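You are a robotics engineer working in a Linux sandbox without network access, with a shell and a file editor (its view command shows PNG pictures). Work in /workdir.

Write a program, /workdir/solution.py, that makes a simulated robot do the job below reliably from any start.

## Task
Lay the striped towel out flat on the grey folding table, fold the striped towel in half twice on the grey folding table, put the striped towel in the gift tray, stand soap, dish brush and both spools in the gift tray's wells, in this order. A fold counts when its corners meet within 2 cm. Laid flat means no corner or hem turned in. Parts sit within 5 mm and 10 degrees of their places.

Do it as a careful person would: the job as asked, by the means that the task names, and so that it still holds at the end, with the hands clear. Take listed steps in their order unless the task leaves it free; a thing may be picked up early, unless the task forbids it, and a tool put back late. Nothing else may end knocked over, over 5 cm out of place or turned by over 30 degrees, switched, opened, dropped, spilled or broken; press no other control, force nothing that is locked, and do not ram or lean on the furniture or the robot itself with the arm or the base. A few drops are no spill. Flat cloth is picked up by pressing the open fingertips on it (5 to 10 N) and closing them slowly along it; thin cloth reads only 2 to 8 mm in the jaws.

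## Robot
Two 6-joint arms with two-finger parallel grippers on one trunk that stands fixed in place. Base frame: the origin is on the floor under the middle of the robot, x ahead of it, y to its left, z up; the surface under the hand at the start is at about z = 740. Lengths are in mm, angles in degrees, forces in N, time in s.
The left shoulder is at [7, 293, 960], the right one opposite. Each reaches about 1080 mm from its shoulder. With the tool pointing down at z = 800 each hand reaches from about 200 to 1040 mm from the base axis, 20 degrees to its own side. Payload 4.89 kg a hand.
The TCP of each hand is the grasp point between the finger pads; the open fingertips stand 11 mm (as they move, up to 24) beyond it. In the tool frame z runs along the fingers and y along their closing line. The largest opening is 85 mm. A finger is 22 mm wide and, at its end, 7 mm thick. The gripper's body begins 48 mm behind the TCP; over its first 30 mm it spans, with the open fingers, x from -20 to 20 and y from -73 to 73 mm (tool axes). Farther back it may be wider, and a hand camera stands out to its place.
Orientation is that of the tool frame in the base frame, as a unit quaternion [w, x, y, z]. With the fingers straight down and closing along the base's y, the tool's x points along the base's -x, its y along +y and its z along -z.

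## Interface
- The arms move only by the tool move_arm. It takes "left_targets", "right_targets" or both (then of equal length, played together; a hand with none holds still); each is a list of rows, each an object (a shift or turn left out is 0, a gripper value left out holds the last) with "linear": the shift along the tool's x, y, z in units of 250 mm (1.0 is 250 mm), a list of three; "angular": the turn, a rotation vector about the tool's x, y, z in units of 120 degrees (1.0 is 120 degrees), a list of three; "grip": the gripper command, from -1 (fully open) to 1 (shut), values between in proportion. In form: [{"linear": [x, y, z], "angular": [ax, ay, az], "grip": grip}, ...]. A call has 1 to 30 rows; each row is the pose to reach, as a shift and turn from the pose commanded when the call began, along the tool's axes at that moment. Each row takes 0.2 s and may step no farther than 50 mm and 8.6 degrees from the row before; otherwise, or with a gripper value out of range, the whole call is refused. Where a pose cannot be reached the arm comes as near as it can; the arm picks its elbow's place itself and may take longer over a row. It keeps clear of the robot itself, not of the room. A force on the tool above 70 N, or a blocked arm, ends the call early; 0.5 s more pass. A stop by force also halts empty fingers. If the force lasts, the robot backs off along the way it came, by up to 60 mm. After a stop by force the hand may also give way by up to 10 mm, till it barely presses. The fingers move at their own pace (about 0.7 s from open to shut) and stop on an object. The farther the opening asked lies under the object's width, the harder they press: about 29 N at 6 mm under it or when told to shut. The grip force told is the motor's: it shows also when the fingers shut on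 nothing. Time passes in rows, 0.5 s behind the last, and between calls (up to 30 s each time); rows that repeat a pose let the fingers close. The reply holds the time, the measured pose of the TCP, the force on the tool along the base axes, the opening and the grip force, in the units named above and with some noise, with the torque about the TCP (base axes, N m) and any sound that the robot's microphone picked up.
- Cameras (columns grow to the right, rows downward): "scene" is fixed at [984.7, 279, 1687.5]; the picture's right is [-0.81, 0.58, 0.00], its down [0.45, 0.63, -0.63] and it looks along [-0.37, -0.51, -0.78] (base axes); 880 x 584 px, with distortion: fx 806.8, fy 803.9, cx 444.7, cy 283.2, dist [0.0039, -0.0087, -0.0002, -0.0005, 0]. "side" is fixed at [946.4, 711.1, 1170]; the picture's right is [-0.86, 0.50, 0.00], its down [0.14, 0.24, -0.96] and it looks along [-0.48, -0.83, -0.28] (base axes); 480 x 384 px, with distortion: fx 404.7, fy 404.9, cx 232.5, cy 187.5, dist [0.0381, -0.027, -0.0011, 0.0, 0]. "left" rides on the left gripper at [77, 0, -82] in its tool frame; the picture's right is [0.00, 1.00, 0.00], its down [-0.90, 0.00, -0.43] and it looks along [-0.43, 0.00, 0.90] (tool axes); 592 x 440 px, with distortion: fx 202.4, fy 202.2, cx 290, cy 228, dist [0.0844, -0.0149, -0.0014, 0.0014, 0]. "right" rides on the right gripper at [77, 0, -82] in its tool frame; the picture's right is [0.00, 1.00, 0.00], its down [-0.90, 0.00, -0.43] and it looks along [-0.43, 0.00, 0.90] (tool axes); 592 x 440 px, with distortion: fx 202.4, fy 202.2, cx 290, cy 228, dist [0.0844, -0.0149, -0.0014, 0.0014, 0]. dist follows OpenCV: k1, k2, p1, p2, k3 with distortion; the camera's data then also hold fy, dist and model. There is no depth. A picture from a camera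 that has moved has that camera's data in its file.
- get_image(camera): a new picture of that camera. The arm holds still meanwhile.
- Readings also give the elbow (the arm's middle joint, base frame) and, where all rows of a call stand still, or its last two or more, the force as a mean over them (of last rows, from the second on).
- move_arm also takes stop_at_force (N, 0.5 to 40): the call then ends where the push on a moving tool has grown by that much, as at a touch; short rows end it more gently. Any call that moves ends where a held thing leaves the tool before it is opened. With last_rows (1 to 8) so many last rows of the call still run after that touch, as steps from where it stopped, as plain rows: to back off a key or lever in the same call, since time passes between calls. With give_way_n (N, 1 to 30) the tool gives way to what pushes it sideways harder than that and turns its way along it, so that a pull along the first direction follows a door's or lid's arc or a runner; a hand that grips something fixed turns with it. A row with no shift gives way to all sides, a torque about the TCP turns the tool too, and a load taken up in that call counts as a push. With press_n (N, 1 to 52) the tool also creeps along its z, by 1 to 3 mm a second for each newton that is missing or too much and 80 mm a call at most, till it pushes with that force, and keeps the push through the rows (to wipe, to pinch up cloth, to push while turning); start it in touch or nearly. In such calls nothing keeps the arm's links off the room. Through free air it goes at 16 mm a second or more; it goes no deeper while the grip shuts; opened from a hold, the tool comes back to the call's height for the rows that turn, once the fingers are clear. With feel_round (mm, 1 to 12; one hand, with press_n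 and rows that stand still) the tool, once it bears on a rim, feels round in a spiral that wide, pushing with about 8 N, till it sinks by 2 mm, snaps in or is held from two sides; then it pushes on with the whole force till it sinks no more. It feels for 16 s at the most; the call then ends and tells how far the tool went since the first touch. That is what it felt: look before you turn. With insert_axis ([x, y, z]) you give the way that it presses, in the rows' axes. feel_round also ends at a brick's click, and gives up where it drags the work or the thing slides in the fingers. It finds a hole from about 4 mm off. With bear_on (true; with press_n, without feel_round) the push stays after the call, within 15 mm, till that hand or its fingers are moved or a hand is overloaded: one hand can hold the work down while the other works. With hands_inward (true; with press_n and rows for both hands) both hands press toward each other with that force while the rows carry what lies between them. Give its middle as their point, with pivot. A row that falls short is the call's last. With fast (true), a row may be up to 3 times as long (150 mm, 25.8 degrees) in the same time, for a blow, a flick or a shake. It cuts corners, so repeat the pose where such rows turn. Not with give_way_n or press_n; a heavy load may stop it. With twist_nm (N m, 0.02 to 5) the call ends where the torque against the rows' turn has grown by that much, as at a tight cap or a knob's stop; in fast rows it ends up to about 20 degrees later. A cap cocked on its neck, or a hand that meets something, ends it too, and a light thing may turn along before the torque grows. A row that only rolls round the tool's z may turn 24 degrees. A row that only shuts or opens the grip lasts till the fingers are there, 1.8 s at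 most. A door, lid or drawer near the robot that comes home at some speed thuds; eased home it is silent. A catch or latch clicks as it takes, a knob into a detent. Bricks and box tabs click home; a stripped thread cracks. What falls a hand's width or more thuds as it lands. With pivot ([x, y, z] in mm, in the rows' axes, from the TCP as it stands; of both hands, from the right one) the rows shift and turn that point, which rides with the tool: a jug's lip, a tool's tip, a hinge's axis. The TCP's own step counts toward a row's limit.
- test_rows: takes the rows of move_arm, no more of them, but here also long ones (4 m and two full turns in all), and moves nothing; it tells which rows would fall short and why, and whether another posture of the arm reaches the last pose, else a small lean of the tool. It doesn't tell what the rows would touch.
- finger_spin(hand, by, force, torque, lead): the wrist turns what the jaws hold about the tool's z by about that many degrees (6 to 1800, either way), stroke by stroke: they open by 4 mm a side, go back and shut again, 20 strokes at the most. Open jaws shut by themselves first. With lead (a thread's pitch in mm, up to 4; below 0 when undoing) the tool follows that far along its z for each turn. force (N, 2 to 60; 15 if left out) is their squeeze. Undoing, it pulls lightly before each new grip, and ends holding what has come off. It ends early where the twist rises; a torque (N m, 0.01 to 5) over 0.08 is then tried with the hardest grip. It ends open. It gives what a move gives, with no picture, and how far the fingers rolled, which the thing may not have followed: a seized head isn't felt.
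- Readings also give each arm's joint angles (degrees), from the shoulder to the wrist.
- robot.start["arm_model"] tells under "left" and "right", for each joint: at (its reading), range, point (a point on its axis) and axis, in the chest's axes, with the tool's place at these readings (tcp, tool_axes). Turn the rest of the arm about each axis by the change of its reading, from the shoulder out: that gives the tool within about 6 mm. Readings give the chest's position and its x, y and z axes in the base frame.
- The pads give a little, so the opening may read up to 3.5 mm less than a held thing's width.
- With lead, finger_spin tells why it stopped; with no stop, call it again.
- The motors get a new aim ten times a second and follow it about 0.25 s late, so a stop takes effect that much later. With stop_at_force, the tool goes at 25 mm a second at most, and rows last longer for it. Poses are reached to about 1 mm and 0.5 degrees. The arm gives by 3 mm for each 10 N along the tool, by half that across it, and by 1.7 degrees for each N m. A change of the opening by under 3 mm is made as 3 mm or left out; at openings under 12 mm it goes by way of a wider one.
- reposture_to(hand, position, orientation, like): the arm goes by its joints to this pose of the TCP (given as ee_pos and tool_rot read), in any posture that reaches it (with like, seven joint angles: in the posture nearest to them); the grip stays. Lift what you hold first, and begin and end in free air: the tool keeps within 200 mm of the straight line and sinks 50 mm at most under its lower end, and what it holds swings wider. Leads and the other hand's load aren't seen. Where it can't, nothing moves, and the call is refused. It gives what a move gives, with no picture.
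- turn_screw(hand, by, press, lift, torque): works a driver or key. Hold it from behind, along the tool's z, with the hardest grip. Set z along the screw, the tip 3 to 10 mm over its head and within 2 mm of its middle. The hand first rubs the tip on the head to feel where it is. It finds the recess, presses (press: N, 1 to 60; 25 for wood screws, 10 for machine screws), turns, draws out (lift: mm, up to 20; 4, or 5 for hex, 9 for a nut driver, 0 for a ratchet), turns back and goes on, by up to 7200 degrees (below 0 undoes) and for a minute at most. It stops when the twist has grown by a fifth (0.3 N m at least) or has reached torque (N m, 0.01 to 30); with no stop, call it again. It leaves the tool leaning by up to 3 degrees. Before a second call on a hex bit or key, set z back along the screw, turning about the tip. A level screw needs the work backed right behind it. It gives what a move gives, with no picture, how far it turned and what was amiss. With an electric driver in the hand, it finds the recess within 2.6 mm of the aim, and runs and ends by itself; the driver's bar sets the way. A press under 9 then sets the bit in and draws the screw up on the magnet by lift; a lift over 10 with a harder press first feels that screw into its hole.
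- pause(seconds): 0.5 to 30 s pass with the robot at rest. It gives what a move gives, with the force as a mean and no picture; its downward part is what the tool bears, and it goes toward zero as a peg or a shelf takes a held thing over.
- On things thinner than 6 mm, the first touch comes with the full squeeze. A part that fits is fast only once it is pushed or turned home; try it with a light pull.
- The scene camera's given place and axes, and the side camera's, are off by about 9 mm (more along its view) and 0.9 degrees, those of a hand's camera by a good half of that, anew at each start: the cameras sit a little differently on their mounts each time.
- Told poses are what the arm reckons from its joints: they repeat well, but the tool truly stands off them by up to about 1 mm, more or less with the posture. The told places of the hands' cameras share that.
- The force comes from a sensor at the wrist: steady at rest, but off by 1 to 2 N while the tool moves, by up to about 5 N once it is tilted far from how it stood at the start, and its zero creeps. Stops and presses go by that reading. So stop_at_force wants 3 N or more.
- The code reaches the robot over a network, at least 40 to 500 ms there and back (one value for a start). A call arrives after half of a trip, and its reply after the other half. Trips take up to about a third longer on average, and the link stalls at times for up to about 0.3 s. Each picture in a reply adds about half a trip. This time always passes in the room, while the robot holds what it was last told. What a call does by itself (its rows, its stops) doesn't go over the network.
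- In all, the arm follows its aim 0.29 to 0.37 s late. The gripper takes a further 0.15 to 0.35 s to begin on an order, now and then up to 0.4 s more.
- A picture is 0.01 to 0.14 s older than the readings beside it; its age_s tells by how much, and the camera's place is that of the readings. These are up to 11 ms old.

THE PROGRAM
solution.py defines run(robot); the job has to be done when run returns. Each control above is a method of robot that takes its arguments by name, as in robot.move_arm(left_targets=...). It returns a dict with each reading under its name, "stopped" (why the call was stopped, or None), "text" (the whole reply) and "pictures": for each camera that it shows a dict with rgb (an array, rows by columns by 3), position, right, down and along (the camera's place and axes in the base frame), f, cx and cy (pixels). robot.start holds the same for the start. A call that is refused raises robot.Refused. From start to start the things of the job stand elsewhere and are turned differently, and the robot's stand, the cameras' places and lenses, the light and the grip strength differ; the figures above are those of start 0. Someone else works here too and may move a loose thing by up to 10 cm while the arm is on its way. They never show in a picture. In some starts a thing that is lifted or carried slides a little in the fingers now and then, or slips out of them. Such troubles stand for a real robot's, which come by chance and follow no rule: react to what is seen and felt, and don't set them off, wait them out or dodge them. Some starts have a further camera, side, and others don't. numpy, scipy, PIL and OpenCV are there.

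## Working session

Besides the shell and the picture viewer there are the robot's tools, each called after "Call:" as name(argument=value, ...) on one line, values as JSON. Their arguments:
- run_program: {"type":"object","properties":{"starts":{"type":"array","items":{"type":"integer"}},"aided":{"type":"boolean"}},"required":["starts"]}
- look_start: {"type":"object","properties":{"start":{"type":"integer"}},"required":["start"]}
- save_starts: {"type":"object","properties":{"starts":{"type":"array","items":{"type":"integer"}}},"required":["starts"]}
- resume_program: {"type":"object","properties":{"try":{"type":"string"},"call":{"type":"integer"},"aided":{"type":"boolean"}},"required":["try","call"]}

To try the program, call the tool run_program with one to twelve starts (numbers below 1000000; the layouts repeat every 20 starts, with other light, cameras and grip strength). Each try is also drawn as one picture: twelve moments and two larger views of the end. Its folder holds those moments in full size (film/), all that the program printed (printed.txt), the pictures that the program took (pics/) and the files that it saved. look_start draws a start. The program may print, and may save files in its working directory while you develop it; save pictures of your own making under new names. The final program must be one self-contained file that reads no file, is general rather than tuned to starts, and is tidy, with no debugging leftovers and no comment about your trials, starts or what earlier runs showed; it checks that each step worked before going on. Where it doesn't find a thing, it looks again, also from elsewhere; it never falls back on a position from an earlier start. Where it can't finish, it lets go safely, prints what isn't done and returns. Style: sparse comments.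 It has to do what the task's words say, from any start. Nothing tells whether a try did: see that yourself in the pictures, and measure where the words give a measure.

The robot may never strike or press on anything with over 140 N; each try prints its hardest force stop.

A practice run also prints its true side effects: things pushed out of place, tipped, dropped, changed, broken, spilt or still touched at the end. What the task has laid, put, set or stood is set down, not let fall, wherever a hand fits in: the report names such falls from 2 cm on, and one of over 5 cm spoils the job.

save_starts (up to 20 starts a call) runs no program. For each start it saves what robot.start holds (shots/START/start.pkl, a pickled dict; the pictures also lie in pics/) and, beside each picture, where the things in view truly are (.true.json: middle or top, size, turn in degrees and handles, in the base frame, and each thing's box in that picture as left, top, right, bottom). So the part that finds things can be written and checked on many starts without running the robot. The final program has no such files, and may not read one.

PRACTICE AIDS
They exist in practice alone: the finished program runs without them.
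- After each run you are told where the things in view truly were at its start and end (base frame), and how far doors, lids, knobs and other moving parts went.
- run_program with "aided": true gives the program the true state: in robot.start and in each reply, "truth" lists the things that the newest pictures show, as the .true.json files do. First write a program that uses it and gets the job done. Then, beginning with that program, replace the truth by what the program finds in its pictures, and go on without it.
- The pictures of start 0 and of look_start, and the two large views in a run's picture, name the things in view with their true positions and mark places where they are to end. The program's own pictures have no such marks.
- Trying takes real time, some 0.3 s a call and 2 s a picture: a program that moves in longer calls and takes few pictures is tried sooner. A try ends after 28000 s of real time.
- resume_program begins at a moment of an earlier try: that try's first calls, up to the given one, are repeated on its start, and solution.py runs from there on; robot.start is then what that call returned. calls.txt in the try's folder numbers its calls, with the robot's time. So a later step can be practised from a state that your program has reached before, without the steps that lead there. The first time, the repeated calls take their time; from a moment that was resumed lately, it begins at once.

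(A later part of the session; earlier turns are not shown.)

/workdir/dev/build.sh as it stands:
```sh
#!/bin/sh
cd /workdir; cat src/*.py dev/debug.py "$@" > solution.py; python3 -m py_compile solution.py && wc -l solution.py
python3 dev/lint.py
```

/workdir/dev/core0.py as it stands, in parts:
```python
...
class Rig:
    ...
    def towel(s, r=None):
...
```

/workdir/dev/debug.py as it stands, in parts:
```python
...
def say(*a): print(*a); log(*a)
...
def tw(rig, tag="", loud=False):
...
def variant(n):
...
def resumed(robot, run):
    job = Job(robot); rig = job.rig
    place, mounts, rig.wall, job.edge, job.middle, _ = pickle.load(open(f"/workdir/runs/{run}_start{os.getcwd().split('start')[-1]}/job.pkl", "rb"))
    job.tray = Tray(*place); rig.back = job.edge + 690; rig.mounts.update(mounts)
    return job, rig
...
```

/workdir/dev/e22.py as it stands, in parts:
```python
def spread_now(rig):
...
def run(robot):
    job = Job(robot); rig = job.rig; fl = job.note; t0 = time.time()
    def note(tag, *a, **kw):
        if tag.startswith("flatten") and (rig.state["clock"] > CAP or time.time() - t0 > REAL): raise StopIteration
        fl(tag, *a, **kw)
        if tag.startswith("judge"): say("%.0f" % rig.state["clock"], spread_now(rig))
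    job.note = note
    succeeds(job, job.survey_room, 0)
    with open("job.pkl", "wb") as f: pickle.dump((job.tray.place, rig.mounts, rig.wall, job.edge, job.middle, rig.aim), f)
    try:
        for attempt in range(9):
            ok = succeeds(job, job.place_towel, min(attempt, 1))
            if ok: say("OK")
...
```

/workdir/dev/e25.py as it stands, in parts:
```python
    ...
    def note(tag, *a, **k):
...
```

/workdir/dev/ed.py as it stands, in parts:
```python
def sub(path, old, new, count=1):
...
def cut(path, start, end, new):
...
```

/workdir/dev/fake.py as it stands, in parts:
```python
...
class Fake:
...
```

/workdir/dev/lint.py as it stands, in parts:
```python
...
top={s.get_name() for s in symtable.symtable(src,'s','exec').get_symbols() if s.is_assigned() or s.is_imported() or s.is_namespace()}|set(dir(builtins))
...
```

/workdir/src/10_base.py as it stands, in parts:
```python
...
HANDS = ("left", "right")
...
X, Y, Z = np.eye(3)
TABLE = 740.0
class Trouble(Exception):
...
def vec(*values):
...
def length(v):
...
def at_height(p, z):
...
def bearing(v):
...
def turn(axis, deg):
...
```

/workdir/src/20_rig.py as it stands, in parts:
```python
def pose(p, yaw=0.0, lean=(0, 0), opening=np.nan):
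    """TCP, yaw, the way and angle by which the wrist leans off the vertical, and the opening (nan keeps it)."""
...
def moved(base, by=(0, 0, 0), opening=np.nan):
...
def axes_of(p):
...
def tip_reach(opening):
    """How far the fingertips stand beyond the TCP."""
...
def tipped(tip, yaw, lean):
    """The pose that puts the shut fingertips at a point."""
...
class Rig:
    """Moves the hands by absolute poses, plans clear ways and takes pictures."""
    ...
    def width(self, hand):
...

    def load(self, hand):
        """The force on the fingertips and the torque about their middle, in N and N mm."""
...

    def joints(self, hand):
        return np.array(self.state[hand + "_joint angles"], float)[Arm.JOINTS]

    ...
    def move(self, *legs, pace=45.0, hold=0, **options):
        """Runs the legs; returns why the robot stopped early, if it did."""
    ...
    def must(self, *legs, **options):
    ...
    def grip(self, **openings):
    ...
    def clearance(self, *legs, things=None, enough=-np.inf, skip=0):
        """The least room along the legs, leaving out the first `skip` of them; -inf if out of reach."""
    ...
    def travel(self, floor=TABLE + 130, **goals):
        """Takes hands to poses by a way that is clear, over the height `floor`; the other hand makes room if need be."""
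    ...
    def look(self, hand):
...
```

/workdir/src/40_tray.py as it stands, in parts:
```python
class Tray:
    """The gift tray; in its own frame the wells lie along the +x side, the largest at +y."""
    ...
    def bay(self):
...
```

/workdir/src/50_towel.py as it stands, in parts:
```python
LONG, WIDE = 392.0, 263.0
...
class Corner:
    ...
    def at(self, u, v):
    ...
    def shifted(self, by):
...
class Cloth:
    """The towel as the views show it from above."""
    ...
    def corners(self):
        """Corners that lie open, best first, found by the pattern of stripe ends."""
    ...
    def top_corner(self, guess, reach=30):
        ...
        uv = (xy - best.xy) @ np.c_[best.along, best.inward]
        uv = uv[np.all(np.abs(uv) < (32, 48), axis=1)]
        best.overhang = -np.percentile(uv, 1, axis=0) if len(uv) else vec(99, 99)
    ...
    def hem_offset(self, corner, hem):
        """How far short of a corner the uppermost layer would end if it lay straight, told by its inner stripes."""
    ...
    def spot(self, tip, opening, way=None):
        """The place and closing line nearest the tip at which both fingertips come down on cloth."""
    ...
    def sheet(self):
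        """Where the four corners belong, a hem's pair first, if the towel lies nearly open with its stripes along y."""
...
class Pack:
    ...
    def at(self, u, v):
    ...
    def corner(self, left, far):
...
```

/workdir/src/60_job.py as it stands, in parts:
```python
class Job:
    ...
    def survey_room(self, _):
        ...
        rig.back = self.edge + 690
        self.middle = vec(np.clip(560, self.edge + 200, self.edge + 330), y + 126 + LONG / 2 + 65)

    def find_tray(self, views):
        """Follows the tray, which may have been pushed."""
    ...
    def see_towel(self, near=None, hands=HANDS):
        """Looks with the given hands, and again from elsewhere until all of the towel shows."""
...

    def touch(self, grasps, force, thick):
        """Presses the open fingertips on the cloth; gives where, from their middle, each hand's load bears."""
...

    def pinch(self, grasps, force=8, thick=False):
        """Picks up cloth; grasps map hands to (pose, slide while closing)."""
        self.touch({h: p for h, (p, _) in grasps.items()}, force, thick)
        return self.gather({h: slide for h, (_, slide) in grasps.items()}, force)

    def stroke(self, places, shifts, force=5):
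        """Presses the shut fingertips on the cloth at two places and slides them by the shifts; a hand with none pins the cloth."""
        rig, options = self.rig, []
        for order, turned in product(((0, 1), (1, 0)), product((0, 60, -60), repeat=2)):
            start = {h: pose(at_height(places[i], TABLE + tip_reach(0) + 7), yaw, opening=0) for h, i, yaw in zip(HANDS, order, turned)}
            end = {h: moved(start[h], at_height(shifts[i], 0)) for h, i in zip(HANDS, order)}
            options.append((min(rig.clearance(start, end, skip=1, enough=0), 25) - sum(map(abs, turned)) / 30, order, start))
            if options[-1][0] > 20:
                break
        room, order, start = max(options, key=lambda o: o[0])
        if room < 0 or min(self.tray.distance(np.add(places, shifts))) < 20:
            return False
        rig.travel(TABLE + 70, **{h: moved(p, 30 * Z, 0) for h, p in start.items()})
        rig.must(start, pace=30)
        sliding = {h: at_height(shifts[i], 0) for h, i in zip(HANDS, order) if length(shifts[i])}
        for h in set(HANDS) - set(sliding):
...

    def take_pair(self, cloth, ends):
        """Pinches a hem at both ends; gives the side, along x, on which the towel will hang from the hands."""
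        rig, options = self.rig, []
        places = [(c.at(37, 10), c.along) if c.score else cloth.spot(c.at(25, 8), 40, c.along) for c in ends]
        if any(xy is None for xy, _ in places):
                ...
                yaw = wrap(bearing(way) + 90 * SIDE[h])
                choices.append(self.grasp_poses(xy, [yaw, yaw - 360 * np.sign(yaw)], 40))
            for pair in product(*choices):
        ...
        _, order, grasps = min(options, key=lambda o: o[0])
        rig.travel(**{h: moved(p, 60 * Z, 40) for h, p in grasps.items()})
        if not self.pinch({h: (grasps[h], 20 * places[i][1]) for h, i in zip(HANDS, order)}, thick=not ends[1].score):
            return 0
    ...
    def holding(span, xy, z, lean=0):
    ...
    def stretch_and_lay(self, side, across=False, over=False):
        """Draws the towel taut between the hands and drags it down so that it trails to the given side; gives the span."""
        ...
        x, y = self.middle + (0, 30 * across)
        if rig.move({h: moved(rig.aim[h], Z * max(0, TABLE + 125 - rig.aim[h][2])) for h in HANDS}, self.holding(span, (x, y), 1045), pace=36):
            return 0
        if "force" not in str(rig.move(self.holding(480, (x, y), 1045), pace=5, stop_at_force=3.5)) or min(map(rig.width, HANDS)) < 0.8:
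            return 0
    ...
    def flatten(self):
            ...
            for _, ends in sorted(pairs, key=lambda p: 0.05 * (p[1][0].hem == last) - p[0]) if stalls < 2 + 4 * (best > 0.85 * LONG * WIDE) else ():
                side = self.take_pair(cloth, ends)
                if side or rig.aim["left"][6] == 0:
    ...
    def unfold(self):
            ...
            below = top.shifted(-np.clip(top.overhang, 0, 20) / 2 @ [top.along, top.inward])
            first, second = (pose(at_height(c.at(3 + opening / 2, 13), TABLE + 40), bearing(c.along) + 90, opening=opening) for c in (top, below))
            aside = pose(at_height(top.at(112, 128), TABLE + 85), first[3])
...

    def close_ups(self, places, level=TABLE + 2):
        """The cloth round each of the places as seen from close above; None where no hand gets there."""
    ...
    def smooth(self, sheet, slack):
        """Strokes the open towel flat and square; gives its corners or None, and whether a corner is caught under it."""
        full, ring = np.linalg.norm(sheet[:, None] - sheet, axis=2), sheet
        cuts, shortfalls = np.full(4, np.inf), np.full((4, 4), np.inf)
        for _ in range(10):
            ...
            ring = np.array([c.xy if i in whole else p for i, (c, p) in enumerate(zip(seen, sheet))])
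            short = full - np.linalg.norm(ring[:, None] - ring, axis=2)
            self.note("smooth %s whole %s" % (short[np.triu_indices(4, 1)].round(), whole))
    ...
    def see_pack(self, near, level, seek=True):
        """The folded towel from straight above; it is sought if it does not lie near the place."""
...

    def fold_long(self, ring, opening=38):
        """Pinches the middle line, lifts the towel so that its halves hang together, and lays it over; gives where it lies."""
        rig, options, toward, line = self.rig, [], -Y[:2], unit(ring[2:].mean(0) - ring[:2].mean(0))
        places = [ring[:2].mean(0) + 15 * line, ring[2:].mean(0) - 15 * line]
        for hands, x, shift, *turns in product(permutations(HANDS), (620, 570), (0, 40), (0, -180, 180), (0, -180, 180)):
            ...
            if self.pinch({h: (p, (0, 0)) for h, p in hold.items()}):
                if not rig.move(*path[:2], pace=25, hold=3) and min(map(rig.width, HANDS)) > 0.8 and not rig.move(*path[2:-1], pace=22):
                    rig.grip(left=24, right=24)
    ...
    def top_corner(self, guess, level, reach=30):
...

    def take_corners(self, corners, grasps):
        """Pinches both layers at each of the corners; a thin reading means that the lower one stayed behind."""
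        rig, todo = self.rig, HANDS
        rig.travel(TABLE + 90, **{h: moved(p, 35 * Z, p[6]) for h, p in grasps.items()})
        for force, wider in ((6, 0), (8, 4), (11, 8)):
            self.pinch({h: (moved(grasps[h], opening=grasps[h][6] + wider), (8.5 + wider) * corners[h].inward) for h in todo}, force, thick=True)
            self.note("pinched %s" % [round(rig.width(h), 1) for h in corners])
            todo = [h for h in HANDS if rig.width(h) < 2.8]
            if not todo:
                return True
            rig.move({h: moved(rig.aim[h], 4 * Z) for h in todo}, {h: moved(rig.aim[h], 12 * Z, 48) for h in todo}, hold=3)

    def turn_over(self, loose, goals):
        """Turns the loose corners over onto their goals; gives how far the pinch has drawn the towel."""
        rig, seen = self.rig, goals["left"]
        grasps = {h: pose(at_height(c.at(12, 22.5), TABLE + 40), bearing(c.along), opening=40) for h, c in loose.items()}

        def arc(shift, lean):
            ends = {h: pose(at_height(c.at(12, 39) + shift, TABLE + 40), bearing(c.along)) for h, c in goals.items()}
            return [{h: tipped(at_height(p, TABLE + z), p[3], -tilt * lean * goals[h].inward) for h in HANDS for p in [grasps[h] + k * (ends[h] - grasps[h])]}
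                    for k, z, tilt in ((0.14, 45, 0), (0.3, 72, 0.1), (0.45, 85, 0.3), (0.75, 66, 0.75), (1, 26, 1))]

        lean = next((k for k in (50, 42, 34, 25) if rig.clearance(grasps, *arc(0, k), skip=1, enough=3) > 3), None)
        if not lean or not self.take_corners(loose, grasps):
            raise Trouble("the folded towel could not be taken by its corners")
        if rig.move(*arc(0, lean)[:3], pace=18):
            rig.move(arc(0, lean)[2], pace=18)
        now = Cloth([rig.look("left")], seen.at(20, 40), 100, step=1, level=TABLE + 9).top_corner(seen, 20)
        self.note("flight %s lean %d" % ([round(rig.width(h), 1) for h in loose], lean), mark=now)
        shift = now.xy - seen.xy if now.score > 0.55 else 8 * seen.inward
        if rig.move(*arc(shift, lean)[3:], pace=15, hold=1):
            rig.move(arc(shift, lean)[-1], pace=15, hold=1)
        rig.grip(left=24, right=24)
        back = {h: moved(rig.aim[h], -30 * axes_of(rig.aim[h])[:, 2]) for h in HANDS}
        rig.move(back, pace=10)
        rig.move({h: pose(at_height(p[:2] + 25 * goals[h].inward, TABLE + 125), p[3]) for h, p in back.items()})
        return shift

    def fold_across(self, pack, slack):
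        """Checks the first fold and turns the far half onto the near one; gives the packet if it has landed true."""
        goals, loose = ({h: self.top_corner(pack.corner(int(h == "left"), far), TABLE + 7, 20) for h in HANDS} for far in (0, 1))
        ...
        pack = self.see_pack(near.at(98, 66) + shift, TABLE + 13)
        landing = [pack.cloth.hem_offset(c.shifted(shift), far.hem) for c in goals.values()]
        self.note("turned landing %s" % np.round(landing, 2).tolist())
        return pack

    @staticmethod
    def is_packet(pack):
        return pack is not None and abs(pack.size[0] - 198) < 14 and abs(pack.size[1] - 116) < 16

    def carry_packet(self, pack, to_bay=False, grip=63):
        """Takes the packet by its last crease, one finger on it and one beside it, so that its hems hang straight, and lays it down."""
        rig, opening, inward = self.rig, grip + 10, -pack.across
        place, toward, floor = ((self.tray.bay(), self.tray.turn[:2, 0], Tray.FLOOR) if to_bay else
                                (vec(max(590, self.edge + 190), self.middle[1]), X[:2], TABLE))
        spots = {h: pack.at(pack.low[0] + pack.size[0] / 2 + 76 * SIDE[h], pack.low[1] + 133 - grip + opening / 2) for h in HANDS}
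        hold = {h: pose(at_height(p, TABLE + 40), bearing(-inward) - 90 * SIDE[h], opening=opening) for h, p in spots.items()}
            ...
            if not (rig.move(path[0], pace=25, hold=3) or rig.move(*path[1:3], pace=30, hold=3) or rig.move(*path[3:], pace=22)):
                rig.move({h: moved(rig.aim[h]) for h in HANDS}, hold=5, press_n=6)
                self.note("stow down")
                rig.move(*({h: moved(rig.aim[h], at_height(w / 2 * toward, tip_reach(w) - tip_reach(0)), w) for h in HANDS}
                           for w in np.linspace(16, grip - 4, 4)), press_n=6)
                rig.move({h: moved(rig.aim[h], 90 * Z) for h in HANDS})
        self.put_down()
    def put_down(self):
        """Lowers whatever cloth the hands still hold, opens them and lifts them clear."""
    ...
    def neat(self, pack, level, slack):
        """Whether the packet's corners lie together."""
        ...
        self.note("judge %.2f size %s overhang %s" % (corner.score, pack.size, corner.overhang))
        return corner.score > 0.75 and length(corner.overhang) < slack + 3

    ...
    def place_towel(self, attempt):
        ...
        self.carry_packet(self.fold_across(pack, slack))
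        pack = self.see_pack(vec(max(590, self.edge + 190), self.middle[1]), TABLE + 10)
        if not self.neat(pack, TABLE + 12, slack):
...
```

```bash
cd /workdir && cp -r src src_bak_076 && cat > /tmp/edit.py <<'EOF'
exec(open('/workdir/dev/ed.py').read())
cut(R, '    def load(self, hand):', '    def joints(self, hand):', '')
cut(J, '    def touch(self, grasps, force, thick):', '    def stroke(self, places', '''    def pinch(self, grasps, force=8, thick=False):
        """Presses the open fingertips on the cloth and shuts them slowly; grasps map hands to (pose, slide while closing)."""
        rig = self.rig
        rig.must({h: moved(p, (TABLE + tip_reach(p[6]) + (16 if thick else 7) - p[2]) * Z, p[6]) for h, (p, _) in grasps.items()}, pace=30, hold=thick)
        for rows in (7 if thick else 3, 4, 4):
            rig.move({h: moved(rig.aim[h]) for h in grasps}, hold=rows, press_n=force)
            if all(rig.force(h)[2] > 0.6 * force for h in grasps):
                break
        rig.move(*({h: moved(p, at_height(np.multiply(t, slide), (tip_reach(w) - tip_reach(p[6])) / 2), w)
                    for h, (_, slide) in grasps.items() for p in [rig.aim[h]] for w in [(1 - t) * p[6]]} for t in (0.25, 0.5, 0.75, 1, 1)), press_n=force)
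        return all(rig.width(h) > 0.8 for h in grasps)

    def unpinch(self, ways, opening):
        """Opens the fingers pressed on the cloth, so that one stays and the other draws the cloth out along its way."""
        rig = self.rig
        rig.move({h: moved(rig.aim[h]) for h in ways}, hold=5, press_n=6)
        rig.move(*({h: moved(rig.aim[h], at_height(w / 2 * way, tip_reach(w) - tip_reach(0)), w) for h, way in ways.items()}
                   for w in np.linspace(16, opening, 4)), press_n=6)

''')
# trailing tip and hand clearance
sub(J, '''        if rig.move({h: moved(rig.aim[h], Z * max(0, TABLE + 125 - rig.aim[h][2])) for h in HANDS}, self.holding(span, (x, y), 1045), pace=36):
            return 0
''', '''        lift = [{h: moved(rig.aim[h], Z * max(0, TABLE + 125 - rig.aim[h][2])) for h in HANDS}, self.holding(span, (x, y), 1045)]
        if rig.clearance(*lift, skip=1, enough=0) < 0 or rig.move(*lift, pace=36):
            return 0
''')
sub(J, '''    def take_pair(self, cloth, ends):''', '''    def take_pair(self, cloth, ends, opening):''')
sub(J, '''[(c.at(37, 10), c.along) if c.score else cloth.spot(c.at(25, 8), 40, c.along) for c in ends]''', '''[(c.at(17 + opening / 2, 10), c.along) if c.score else cloth.spot(c.at(25, 8), opening, c.along) for c in ends]''')
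sub(J, '''[yaw, yaw - 360 * np.sign(yaw)], 40))''', '''[yaw, yaw - 360 * np.sign(yaw)], opening))''')
sub(J, '''moved(p, 60 * Z, 40) for h, p in grasps.items()})
        if not self.pinch({h: (grasps[h], 20 * places[i][1]) for''', '''moved(p, 60 * Z, opening) for h, p in grasps.items()})
        if not self.pinch({h: (grasps[h], opening / 2 * places[i][1]) for''')
sub(J, '''side = self.take_pair(cloth, ends)''', '''side = self.take_pair(cloth, ends, 30 if stalls and best < 0.65 * LONG * WIDE else 40)''')
# unfold
cut(J, '            first, second = (pose(at_height(c.at(3 + opening / 2, 13)', '    def close_ups(self', '''            first, *seconds = (pose(at_height(c.at(inset + w / 2, 13), TABLE + 40), bearing(c.along) + 90, opening=w)
                               for c, inset, w in ((top, 3, opening), (below, 8, 30), (below, 12, 36)))
            aside = pose(at_height(top.at(122, 132), TABLE + 85), first[3])
            if rig.clearance({**rig.HOME, "right": first}, {"right": aside}, {"left": moved(seconds[1], 70 * Z, 36)}, {"left": seconds[1]}, skip=1, enough=0) < 0:
                return
            rig.travel(**{**rig.HOME, "right": moved(first, 50 * Z, opening)})
            held = self.pinch({"right": (first, (0, 0))}, 6, thick=True)
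            self.note("unfold first %.1f" % rig.width("right"))
            if held:
                rig.move({"right": moved(first, 25 * Z)}, {"right": aside}, pace=25)
                for second in seconds:
                    rig.move({"left": moved(second, 50 * Z, second[6])}, hold=3)
                    if self.pinch({"left": (second, (0, 0))}, 7, thick=True):
                        self.note("unfold second %.1f" % rig.width("left"))
                        self.stretch_and_lay(1)
                        break
            self.put_down()
            if held:
                return

''')
cut(J, '    def take_corners(self, corners, grasps):', '    def fold_across(self', '''    def take_corners(self, corners, grasps):
        """Pinches both layers at each of the corners, more widely where one stayed behind; gives how much cloth each hand has gathered."""
        rig, gathered = self.rig, {}
        rig.travel(TABLE + 90, **{h: moved(p, 35 * Z, p[6]) for h, p in grasps.items()})
        for force, draw in ((8, 11), (9, 4), (10, 4)):
            self.pinch({h: (p, (p[6] / 2 - draw) * corners[h].inward) for h, p in grasps.items()}, force, thick=True)
            self.note("pinched %s" % [round(rig.width(h), 1) for h in corners])
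            gathered.update({h: p[6] for h, p in grasps.items()})
            thin = {h: -corners[h].inward for h in grasps if rig.width(h) < (3.6 if h == "left" else 2.8)}
            if not thin:
                return gathered
            opening = max(gathered.values())
            self.unpinch(thin, opening)
            grasps = {h: moved(rig.aim[h], at_height(-3 * way, 20), opening + 6) for h, way in thin.items()}
            rig.move({h: moved(rig.aim[h], 20 * Z) for h in thin}, grasps, hold=2)

    def turn_over(self, loose, goals):
        """Turns the loose corners over onto their goals; gives how far the pinch has drawn the towel."""
        rig, seen = self.rig, goals["left"]
        grasps = {h: pose(at_height(c.at(14, 28), TABLE + 40), bearing(c.along), opening=46) for h, c in loose.items()}
        gathered = {h: p[6] for h, p in grasps.items()}

        def arc(shift, lean):
            ends = {h: pose(at_height(c.at(14, gathered[h] - 1) + shift, TABLE + 40), bearing(c.along)) for h, c in goals.items()}
            return [{h: tipped(at_height(p, TABLE + z), p[3], -tilt * lean * goals[h].inward) for h in HANDS for p in [grasps[h] + k * (ends[h] - grasps[h])]}
                    for k, z, tilt in ((0.14, 43, 0), (0.3, 68, 0.1), (0.45, 80, 0.3), (0.75, 63, 0.75), (1, 26, 1))]

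        lean = next((k for k in (50, 42, 34, 25) if rig.clearance(grasps, *arc(0, k), skip=1, enough=3) > 3), None)
        gathered = lean and self.take_corners(loose, grasps)
        if not gathered:
            raise Trouble("the folded towel could not be taken by its corners")
        if rig.move(*arc(0, lean)[:3], pace=18):
            rig.move(arc(0, lean)[2], pace=18)
        now = Cloth([rig.look("left")], seen.at(20, 40), 100, step=1, level=TABLE + 9).top_corner(seen, 22)
        self.note("flight %s lean %d" % ([round(rig.width(h), 1) for h in loose], lean), mark=now)
        shift = now.xy - seen.xy if now.score > 0.55 else 8 * seen.inward
        if rig.move(*arc(shift, lean)[3:], pace=15, hold=1):
            rig.move(arc(shift, lean)[-1], pace=15, hold=1)
        rig.grip(left=24, right=24)
        back = {h: moved(rig.aim[h], -30 * axes_of(rig.aim[h])[:, 2]) for h in HANDS}
        rig.move(back, pace=10)
        rig.move({h: pose(at_height(p[:2] + 25 * goals[h].inward, TABLE + 125), p[3]) for h, p in back.items()})
        return shift

''')
sub(J, '''        landing = [pack.cloth.hem_offset(c.shifted(shift), far.hem) for c in goals.values()]
        self.note("turned landing %s" % np.round(landing, 2).tolist())
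        return pack
''', '''        self.note("turned landing %s" % (pack and [np.round([pack.cloth.hem_offset(c.shifted(shift), far.hem) for c in goals.values()], 2).tolist(), pack.size.round().tolist()]))
        if not self.is_packet(pack):
            raise Trouble("a layer stayed behind in the second fold")
        return pack
''')
sub(J, 'abs(pack.size[0] - 198) < 14 and abs(pack.size[1] - 116) < 16', 'abs(pack.size[0] - 198) < 16 and abs(pack.size[1] - 116) < 25')
sub(J, '''    def carry_packet(self, pack, to_bay=False, grip=63):''', '''    def carry_packet(self, pack, to_bay=False):''')
sub(J, '''        rig, opening, inward = self.rig, grip + 10, -pack.across
        place, toward, floor = ((self.tray.bay(), self.tray.turn[:2, 0], Tray.FLOOR) if to_bay else
                                (vec(max(590, self.edge + 190), self.middle[1]), X[:2], TABLE))
''', '''        place, toward, floor, grip = (self.tray.bay(), self.tray.turn[:2, 0], Tray.FLOOR, 63) if to_bay else (self.rest, X[:2], TABLE, 56)
        rig, opening, inward = self.rig, grip + 10, -pack.across
''')
cut(J, '''                rig.move({h: moved(rig.aim[h]) for h in HANDS}, hold=5, press_n=6)
                self.note("stow down")''', '''                rig.move({h: moved(rig.aim[h], 90 * Z) for h in HANDS})''', '''                self.unpinch({h: toward for h in HANDS}, grip - 4)
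''')
sub(J, '''        self.middle = vec(np.clip(560, self.edge + 200, self.edge + 330), y + 126 + LONG / 2 + 65)
''', '''        self.middle = vec(np.clip(560, self.edge + 200, self.edge + 330), y + 126 + LONG / 2 + 65)
        self.rest = vec(max(590, self.edge + 190), self.middle[1])
''')
sub(J, '''self.see_pack(vec(max(590, self.edge + 190), self.middle[1]), TABLE + 10)''', '''self.see_pack(self.rest, TABLE + 10)''')
sub(J, '''return corner.score > 0.75 and length(corner.overhang) < slack + 3''', '''return corner.score > 0.85 and length(corner.overhang) < slack + 3''')
sub(J, '''if not rig.move(*path[:2], pace=25, hold=3) and min''', '''if not rig.move(*path[:2], pace=25, hold=8) and min''')
sub(J, '''    def fold_long(self, ring, opening=38):''', '''    def fold_long(self, ring, opening=38, skew=(0, 0)):''')
sub(J, '''places = [ring[:2].mean(0) + 15 * line, ring[2:].mean(0) - 15 * line]''', '''places = [ring[:2].mean(0) + 15 * line + (0, skew[0]), ring[2:].mean(0) - 15 * line + (0, skew[1])]''')
sub(T, '''uv = uv[np.all(np.abs(uv) < (32, 48), axis=1)]''', '''uv = uv[np.all(np.abs(uv - (19, 0)) < (51, 48), axis=1)]''')
sub(D, '''job.tray = Tray(*place); rig.back''', '''job.tray = Tray(*place); job.rest = vec(max(590, job.edge + 190), job.middle[1]); rig.back''')
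EOF
python3 /tmp/edit.py && grep -n "touch(\|gather(\|\.load(" src/*.py; cat dev/ed.py; cat dev/e25.py; cat dev/fake.py | head -40
cat > dev/e26.py <<'EOF'
def run(robot):
    job, rig = resumed(robot, "044")
    job.see_towel()
    C = tw(rig, "flat", True)[:, :2]
    k = np.argsort(-C[:, 0]); far, near = sorted(k[:2], key=lambda i: C[i, 1]), sorted(k[2:], key=lambda i: -C[i, 1])
    pack = job.see_pack(job.fold_long(C[far + near], skew=SKEW), TABLE + 5)
    C = tw(rig, "F1", True)
    say("bottom-top near", C[near[1]] - C[near[0]], "far", C[far[0]] - C[far[1]])
    job.carry_packet(job.fold_across(pack, 25))
    pack = job.see_pack(job.rest, TABLE + 10)
    say(job.neat(pack, TABLE + 12, 13), spread_now(rig))
SKEW = (-3, 5)
EOF
sh dev/build.sh dev/e26.py
```

```text
def sub(path, old, new, count=1):
    s = open(path).read()
    assert old in s, (path, old[:60])
    open(path, "w").write(s.replace(old, new, count))
def cut(path, start, end, new):
    s = open(path).read()
    i = s.index(start); j = s.index(end, i) if end else len(s)
    open(path, "w").write(s[:i] + new + s[j:])
R, T, J, W, D = ("/workdir/" + p for p in ("src/20_rig.py", "src/50_towel.py", "src/60_job.py", "src/70_wells.py", "dev/debug.py"))
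def run(robot):
    s = Lab(robot); job, rig, pack = s.job, s.rig, s.pack; fl = job.note
    def note(tag, *a, **k):
        fl(tag, *a, **k)
        if tag.startswith(("unfold", "span", "flatten", "pair", "turned", "judge", "pinched")): say("%.0f" % rig.state["clock"], tag, tw(rig).astype(int).tolist() if tw(rig) is not None else "")
        if tag.startswith("flatten 1"): raise StopIteration
    job.note = note
    job.carry_packet(job.fold_across(pack, 13))
    pack = job.see_pack(vec(max(590, job.edge + 190), job.middle[1]), TABLE + 10)
    say(job.neat(pack, TABLE + 12, 13)); s.show("F2")
    job.unfold()
    try: job.flatten(); say("flat", rig.state["clock"])
    except StopIteration: pass
# kinematic stand-in for dry runs
class Fake:
    class Refused(Exception): pass
    def __init__(s, n):
        s.start = pickle.load(open(f'/workdir/shots/{n}/start.pkl', 'rb')); s.s = dict(s.start); s.arms = {h: Arm(s.start, h) for h in HANDS}
    def move_arm(s, **kw):
        st = dict(s.s); st['stopped'] = None
        for h in HANDS:
            rows = kw.get(h + '_targets')
            if not rows: continue
            assert len(rows) <= 30
            p0 = np.array(st[h + '_ee_pos']); R0 = Rotation.from_quat(np.roll(st[h + '_tool_rot'], -1)).as_matrix()
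            q = np.array(st[h + '_joint angles'])[Arm.JOINTS]; lp, lR = p0, R0
            for r in rows:
                p = p0 + R0 @ np.array(r['linear']) * 250; R = R0 @ Rotation.from_rotvec(np.radians(r['angular']) * 120).as_matrix()
                assert length(p - lp) <= 50 and np.degrees(Rotation.from_matrix(lR.T @ R).magnitude()) <= 8.6, (p - lp, np.degrees(Rotation.from_matrix(lR.T @ R).magnitude()))
                lp, lR = p, R
                lean = -unit(R[:2, 2]) * np.degrees(np.arccos(np.clip(-R[2, 2], -1, 1)))
                yaw = bearing((turn((lean[1], -lean[0], 0), length(lean)) @ R)[:, 1]) - 90
                q2 = s.arms[h].solve(pose(p, yaw, lean), q)
                if q2 is None: print('fake: unreachable', h, p, yaw, lean)
                else: q = q2
            st[h + '_ee_pos'] = p; st[h + '_tool_rot'] = np.roll(Rotation.from_matrix(R).as_quat(), 1); st[h + '_joint angles'] = np.insert(q, 2, 0)
            st[h + '_gripper_width'] = max((1 - rows[-1]['grip']) * 42.5, 2.5)
        st['clock'] = st['clock'] + 0.2 * len(rows or kw['left_targets']) + 0.7
        s.s = st
        return st
    def get_image(s, camera): return s.start
1681 solution.py
UNDEFINED spread_now in run
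```

```bash
cd /workdir && python3 - <<'EOF'
s=open('dev/e22.py').read()
i=s.index('def run(robot)')
open('dev/debug.py','a').write(s[:i]); open('dev/e22.py','w').write(s[i:])
EOF
sh dev/build.sh dev/e26.py
```

```text
1686 solution.py
```

Call:
resume_program(try="044_start51", call=86, aided=true)

```text
start 51: the program ran to its end; ended at 268 s after 54 calls; force stops 0; side effects: none; picture: runs/077_start51/film.png
truly, at the start (base frame, mm): striped towel middle [518.0, 6.0, 762.0], its own corners [[488.0, 132.0, 741.0], [568.0, 45.0, 741.0], [446.0, -28.0, 750.0], [547.0, 80.0, 774.0]], 25% lying open; grey folding table top [688.0, 103.0, 740.0], turned -90.0 degrees; gift tray top [508.0, -262.0, 745.0], turned -90.0 degrees; round soap middle [736.0, -474.0, 757.0], turned -164.0 degrees; dish brush middle [517.0, -532.0, 771.0], turned -169.0 degrees; yarn spool middle [383.0, -456.0, 765.0], turned 178.0 degrees; yarn spool middle [502.0, -453.0, 765.0], turned -135.0 degrees; gift tray middle [542.0, -262.0, 752.0], turned -90.0 degrees
truly, at the end (base frame, mm): striped towel middle [579.0, 125.0, 745.0], its own corners [[512.0, 218.0, 743.0], [513.0, 210.0, 741.0], [524.0, 223.0, 752.0], [511.0, 219.0, 744.0]], 25% lying open; grey folding table top [688.0, 103.0, 740.0], turned -90.0 degrees; gift tray top [508.0, -262.0, 745.0], turned -90.0 degrees; round soap middle [736.0, -474.0, 757.0], turned -164.0 degrees; dish brush middle [517.0, -532.0, 771.0], turned -169.0 degrees; yarn spool middle [383.0, -456.0, 765.0], turned 178.0 degrees; yarn spool middle [502.0, -453.0, 765.0], turned -135.0 degrees; gift tray middle [542.0, -262.0, 752.0], turned -90.0 degrees; yellow baby jumper middle [878.0, 479.0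, 765.0], its own corners (two of the hem, then the upper outer ends) [[837.0, 550.0, 742.0], [944.0, 368.0, 745.0], [929.0, 508.0, 744.0], [921.0, 507.0, 741.0]], the middle of its top edge [915.0, 535.0, 755.0], 21% lying open; folded baby jumper middle [524.0, 655.0, 802.0], turned -90.0 degrees
truly, parts that move: right window handle turns from 0 (shut) to 90 (open) degrees: 0 at the start, 0 to 0 on the way, 0 at the end
TOWEL flat [[435, 324, 747], [434, -70, 741], [700, -71, 746], [701, 321, 744]] open 1.0 top 747.0 sides [394. 266. 392. 266.] diag [476. 473.]
TOWEL F1 [[483, 230, 747], [489, 231, 743], [755, 229, 741], [750, 230, 747]] open 0.5 top 751.0 sides [  7. 266.   8. 267.] diag [272. 261.]
bottom-top near [ 6.  1. -4.] far [ 5. -1. -6.]
True xy 17 3d 20
```

```bash
cd /workdir && grep -h "TOWEL" runs/044_start51/log.txt | cut -c1-210 | sed -n 1,14p; echo; grep -h "TOWEL\|MARK" runs/077_start51/log.txt | cut -c1-200
```

```text
TOWEL 29s flatten 0 0.26 [[488, 132, 741], [568, 45, 741], [446, -28, 750], [547, 80, 774]] open 0.25 top 812.0 sides [118. 142. 150.  85.] diag [166.  52.]
TOWEL 58s trailing [[557, 444, 853], [477, 312, 741], [465, 124, 745], [566, 332, 752]] open 0.28 top 866.0 sides [191. 188. 231. 151.] diag [350.  92.]
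TOWEL 73s span 358 [[596, 346, 1027], [532, 114, 892], [564, -40, 1003], [560, 301, 890]] open 0.15 top 1045.0 sides [276. 193. 359. 149.] diag [388. 189.]
TOWEL 95s flatten 1 0.47 [[426, 387, 750], [538, 115, 745], [426, -58, 744], [576, 293, 741]] open 0.47 top 769.0 sides [294. 206. 382. 177.] diag [445. 182.]
TOWEL 104s pair [577.2 292.2] [426.8 -58.1] side -1 under 0 [[426, 387, 743], [538, 115, 745], [447, -31, 741], [572, 260, 742]] open 0.43 top 769.0 sides [294. 172. 317. 194.] diag [419. 149.]
TOWEL 109s span 285 [[514, 308, 798], [553, -42, 789], [579, -24, 1005], [568, 266, 994]] open 0.16 top 1034.0 sides [352. 218. 290. 208.] diag [397. 370.]
TOWEL 128s flatten 2 0.96 [[431, 320, 747], [439, -62, 741], [700, -71, 746], [697, 315, 744]] open 0.96 top 750.0 sides [382. 261. 386. 266.] diag [475. 457.]
TOWEL 134s smooth [ 4. -2.  2. -4. 12. 10.] whole [0, 1, 2, 3] [[431, 320, 747], [439, -62, 741], [700, -71, 746], [697, 315, 744]] open 0.96 top 750.0 sides [382. 261. 386. 266.] diag [475. 457.]
TOWEL 148s smooth [ 0. -3. -3. -4. -2. -2.] whole [0, 1, 2, 3] [[435, 324, 747], [434, -70, 741], [700, -71, 746], [701, 321, 744]] open 1.0 top 747.0 sides [394. 266. 392. 266.] diag [476. 473.]
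TOWEL 154s edges [-0. -0. -2. -2. -0. -0. -0. -1.  1.] [-6. -4. -6. -5.] [[435, 324, 747], [434, -70, 741], [700, -71, 746], [701, 321, 744]] open 1.0 top 747.0 sides [394. 266. 392. 266.] diag [476. 473.]
TOWEL FLAT [[435, 324, 747], [434, -70, 741], [700, -71, 746], [701, 321, 744]] open 1.0 top 747.0 sides [394. 266. 392. 266.] diag [476. 473.]
TOWEL 171s pinched [[434, 308, 746], [436, -54, 741], [702, -56, 747], [702, 304, 744]] open 0.91 top 764.0 sides [362. 266. 360. 268.] diag [452. 446.]
TOWEL 180s laid [[426, 232, 748], [431, 232, 743], [697, 228, 741], [692, 229, 749]] open 0.51 top 768.0 sides [  7. 266.   9. 266.] diag [271. 261.]
TOWEL F1 [[426, 232, 748], [431, 232, 743], [697, 228, 741], [692, 229, 749]] open 0.52 top 750.0 sides [  7. 266.   9. 266.] diag [271. 261.]

TOWEL flat [[435, 324, 747], [434, -70, 741], [700, -71, 746], [701, 321, 744]] open 1.0 top 747.0 sides [394. 266. 392. 266.] diag [476. 473.]
TOWEL F1 [[483, 230, 747], [489, 231, 743], [755, 229, 741], [750, 230, 747]] open 0.5 top 751.0 sides [  7. 266.   8. 267.] diag [272. 261.]
TOWEL 200s top [[483, 230, 747], [489, 231, 743], [755, 229, 741], [750, 230, 747]] open 0.5 top 751.0 sides [  7. 266.   8. 267.] diag [272. 261.]
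   MARK 1 0.97 oh [0, 1] [(0, [-3, 1], 7), (1, [3, 2], 3)]
TOWEL 202s top [[483, 230, 747], [489, 231, 743], [755, 229, 741], [750, 230, 747]] open 0.5 top 751.0 sides [  7. 266.   8. 267.] diag [272. 261.]
   MARK 1 0.97 oh [-2, 1] []
TOWEL 206s top [[483, 230, 747], [489, 231, 743], [755, 229, 741], [750, 230, 747]] open 0.5 top 751.0 sides [  7. 266.   8. 267.] diag [272. 261.]
   MARK 0 0.95 oh [-2, 3] [(2, [5, -2], 1), (3, [0, -1], 7)]
TOWEL 208s top [[483, 230, 747], [489, 231, 743], [755, 229, 741], [750, 230, 747]] open 0.5 top 751.0 sides [  7. 266.   8. 267.] diag [272. 261.]
   MARK 0 0.98 oh [-2, 1] []
TOWEL 208s fold1 size [194.5 266.1] excess [3. 3.] under [[3.0, 2.0], [3.0, -2.0]] [[483, 230, 747], [489, 231, 743], [755, 229, 741], [750, 230, 747]] open 0.5 top 751.0 sides [  7. 266.   8. 267.] d
TOWEL 220s pinched [3.7, 8.4] [[495, 233, 747], [500, 234, 743], [735, 226, 741], [724, 225, 742]] open 0.46 top 762.0 sides [  6. 235.  11. 229.] diag [240. 224.]
TOWEL 222s flight [3.7, 3.1] lean 50 [[495, 233, 747], [500, 233, 743], [652, 226, 796], [645, 225, 812]] open 0.31 top 838.0 sides [  6. 161.  17. 164.] diag [165. 161.]
   MARK 1 0.97 oh [0, 0] [(0, [-3, -1], 7), (1, [2, -1], 3)]
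TOWEL 234s turned landing [[[-24.0, 0.84], [-15.0, 0.85]], [192.0, 106.0]] [[488, 231, 747], [495, 233, 743], [570, 237, 750], [539, 237, 757]] open 0.25 top 766.0 sides [ 8. 75. 32. 52.] diag [82. 46
TOWEL 234s stow drag 136 lean 0 [[488, 231, 747], [495, 233, 743], [570, 237, 750], [539, 237, 757]] open 0.25 top 766.0 sides [ 8. 75. 32. 52.] diag [82. 46.]
TOWEL 246s stow pinched [[483, 233, 746], [490, 234, 743], [568, 237, 745], [535, 236, 756]] open 0.18 top 773.0 sides [ 8. 78. 35. 53.] diag [85. 47.]
TOWEL 268s top [[512, 218, 743], [513, 210, 741], [524, 223, 752], [511, 219, 744]] open 0.25 top 762.0 sides [ 8. 20. 16.  2.] diag [16. 10.]
   MARK 0 0.94 oh [0, 10] [(0, [-10, -4], 3), (1, [-9, -12], 1), (2, [2, 1], 12), (3, [-11, -3], 4)]
TOWEL 268s judge 0.94 size [196.  117.5] overhang [-0.2  9.5] [[512, 218, 743], [513, 210, 741], [524, 223, 752], [511, 219, 744]] open 0.25 top 762.0 sides [ 8. 20. 16.  2.] diag [16. 10.]
TOWEL  [[512, 218, 743], [513, 210, 741], [524, 223, 752], [511, 219, 744]] open 0.25 top 762.0 sides [ 8. 20. 16.  2.] diag [16. 10.]
```

```bash
cd /workdir && cat > /tmp/edit.py <<'EOF'
exec(open('/workdir/dev/ed.py').read())
sub(J, '''    def fold_long(self, ring, opening=38, skew=(0, 0)):''', '''    def fold_long(self, ring, opening=38):''')
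sub(J, '''15 * line + (0, skew[0]), ring[2:].mean(0) - 15 * line + (0, skew[1])]''', '''15 * line, ring[2:].mean(0) - 15 * line]''')
sub(J, '''        full, ring = np.linalg.norm(sheet[:, None] - sheet, axis=2), sheet
''', '''        # A slight shear this way brings the lower layer of the first fold out to the far hem, where it has to be pinched.
        ring = sheet - np.outer((0, 5, 5, 0), X[:2])
        full = np.linalg.norm(ring[:, None] - ring, axis=2)
''')
sub(J, '''short = full - np.linalg.norm(ring[:, None] - ring, axis=2)''', '''short = np.triu(full - np.linalg.norm(ring[:, None] - ring, axis=2)) - 3 * np.isfinite(shortfalls)''')
sub(J, '''grasps = {h: pose(at_height(c.at(14, 28), TABLE + 40), bearing(c.along), opening=46) for h, c in loose.items()}''', '''grasps = {h: pose(at_height(c.at(14, FACE + OPEN / 2), TABLE + 40), bearing(c.along), opening=OPEN) for h, c in loose.items()}''')
sub(J, '''c.at(14, gathered[h] - 1)''', '''c.at(14, gathered[h] + FACE - 4)''')
sub('/workdir/dev/e22.py', '''    job = Job(robot); rig''', '''    global FACE, OPEN
    FACE, OPEN = ((5, 46), (4, 42))[variant(2)]
    job = Job(robot); rig''')
EOF
python3 /tmp/edit.py; rm -f dev/var/*; echo "FACE = OPEN = 0" >> dev/e22.py; sh dev/build.sh dev/e22.py
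cat > /tmp/t.py <<'EOF'
exec(open('/workdir/dev/lib.py').read())
import pickle
exec(open('/workdir/dev/fake.py').read())
r=Rig(Fake(0)); r.wall=-600
for s in (100,120,130,143,160): print(s, r.clearance(Job.holding(s,(600,100),1045),skip=1), r.clearance({h:moved(p,opening=0) for h,p in Job.holding(s,(600,100),1045).items()},skip=1))
EOF
python3 /tmp/t.py
```

```text
1695 solution.py
100 -35.605894332951365 -7.99390754117821
120 -31.193247595383085 12.006974810170767
130 -21.19265044194797 22.00755969137751
143 -8.191731013668296 35.00846296267177
160 8.809716045912339 52.00988988736327
```

```bash
cd /workdir && sed -i 's/if rig.clearance(\*lift, skip=1, enough=0) < 0 or/if rig.clearance(*lift, skip=1, enough=5) < 5 or/' src/60_job.py && sh dev/build.sh dev/e22.py
```

```text
1695 solution.py
```

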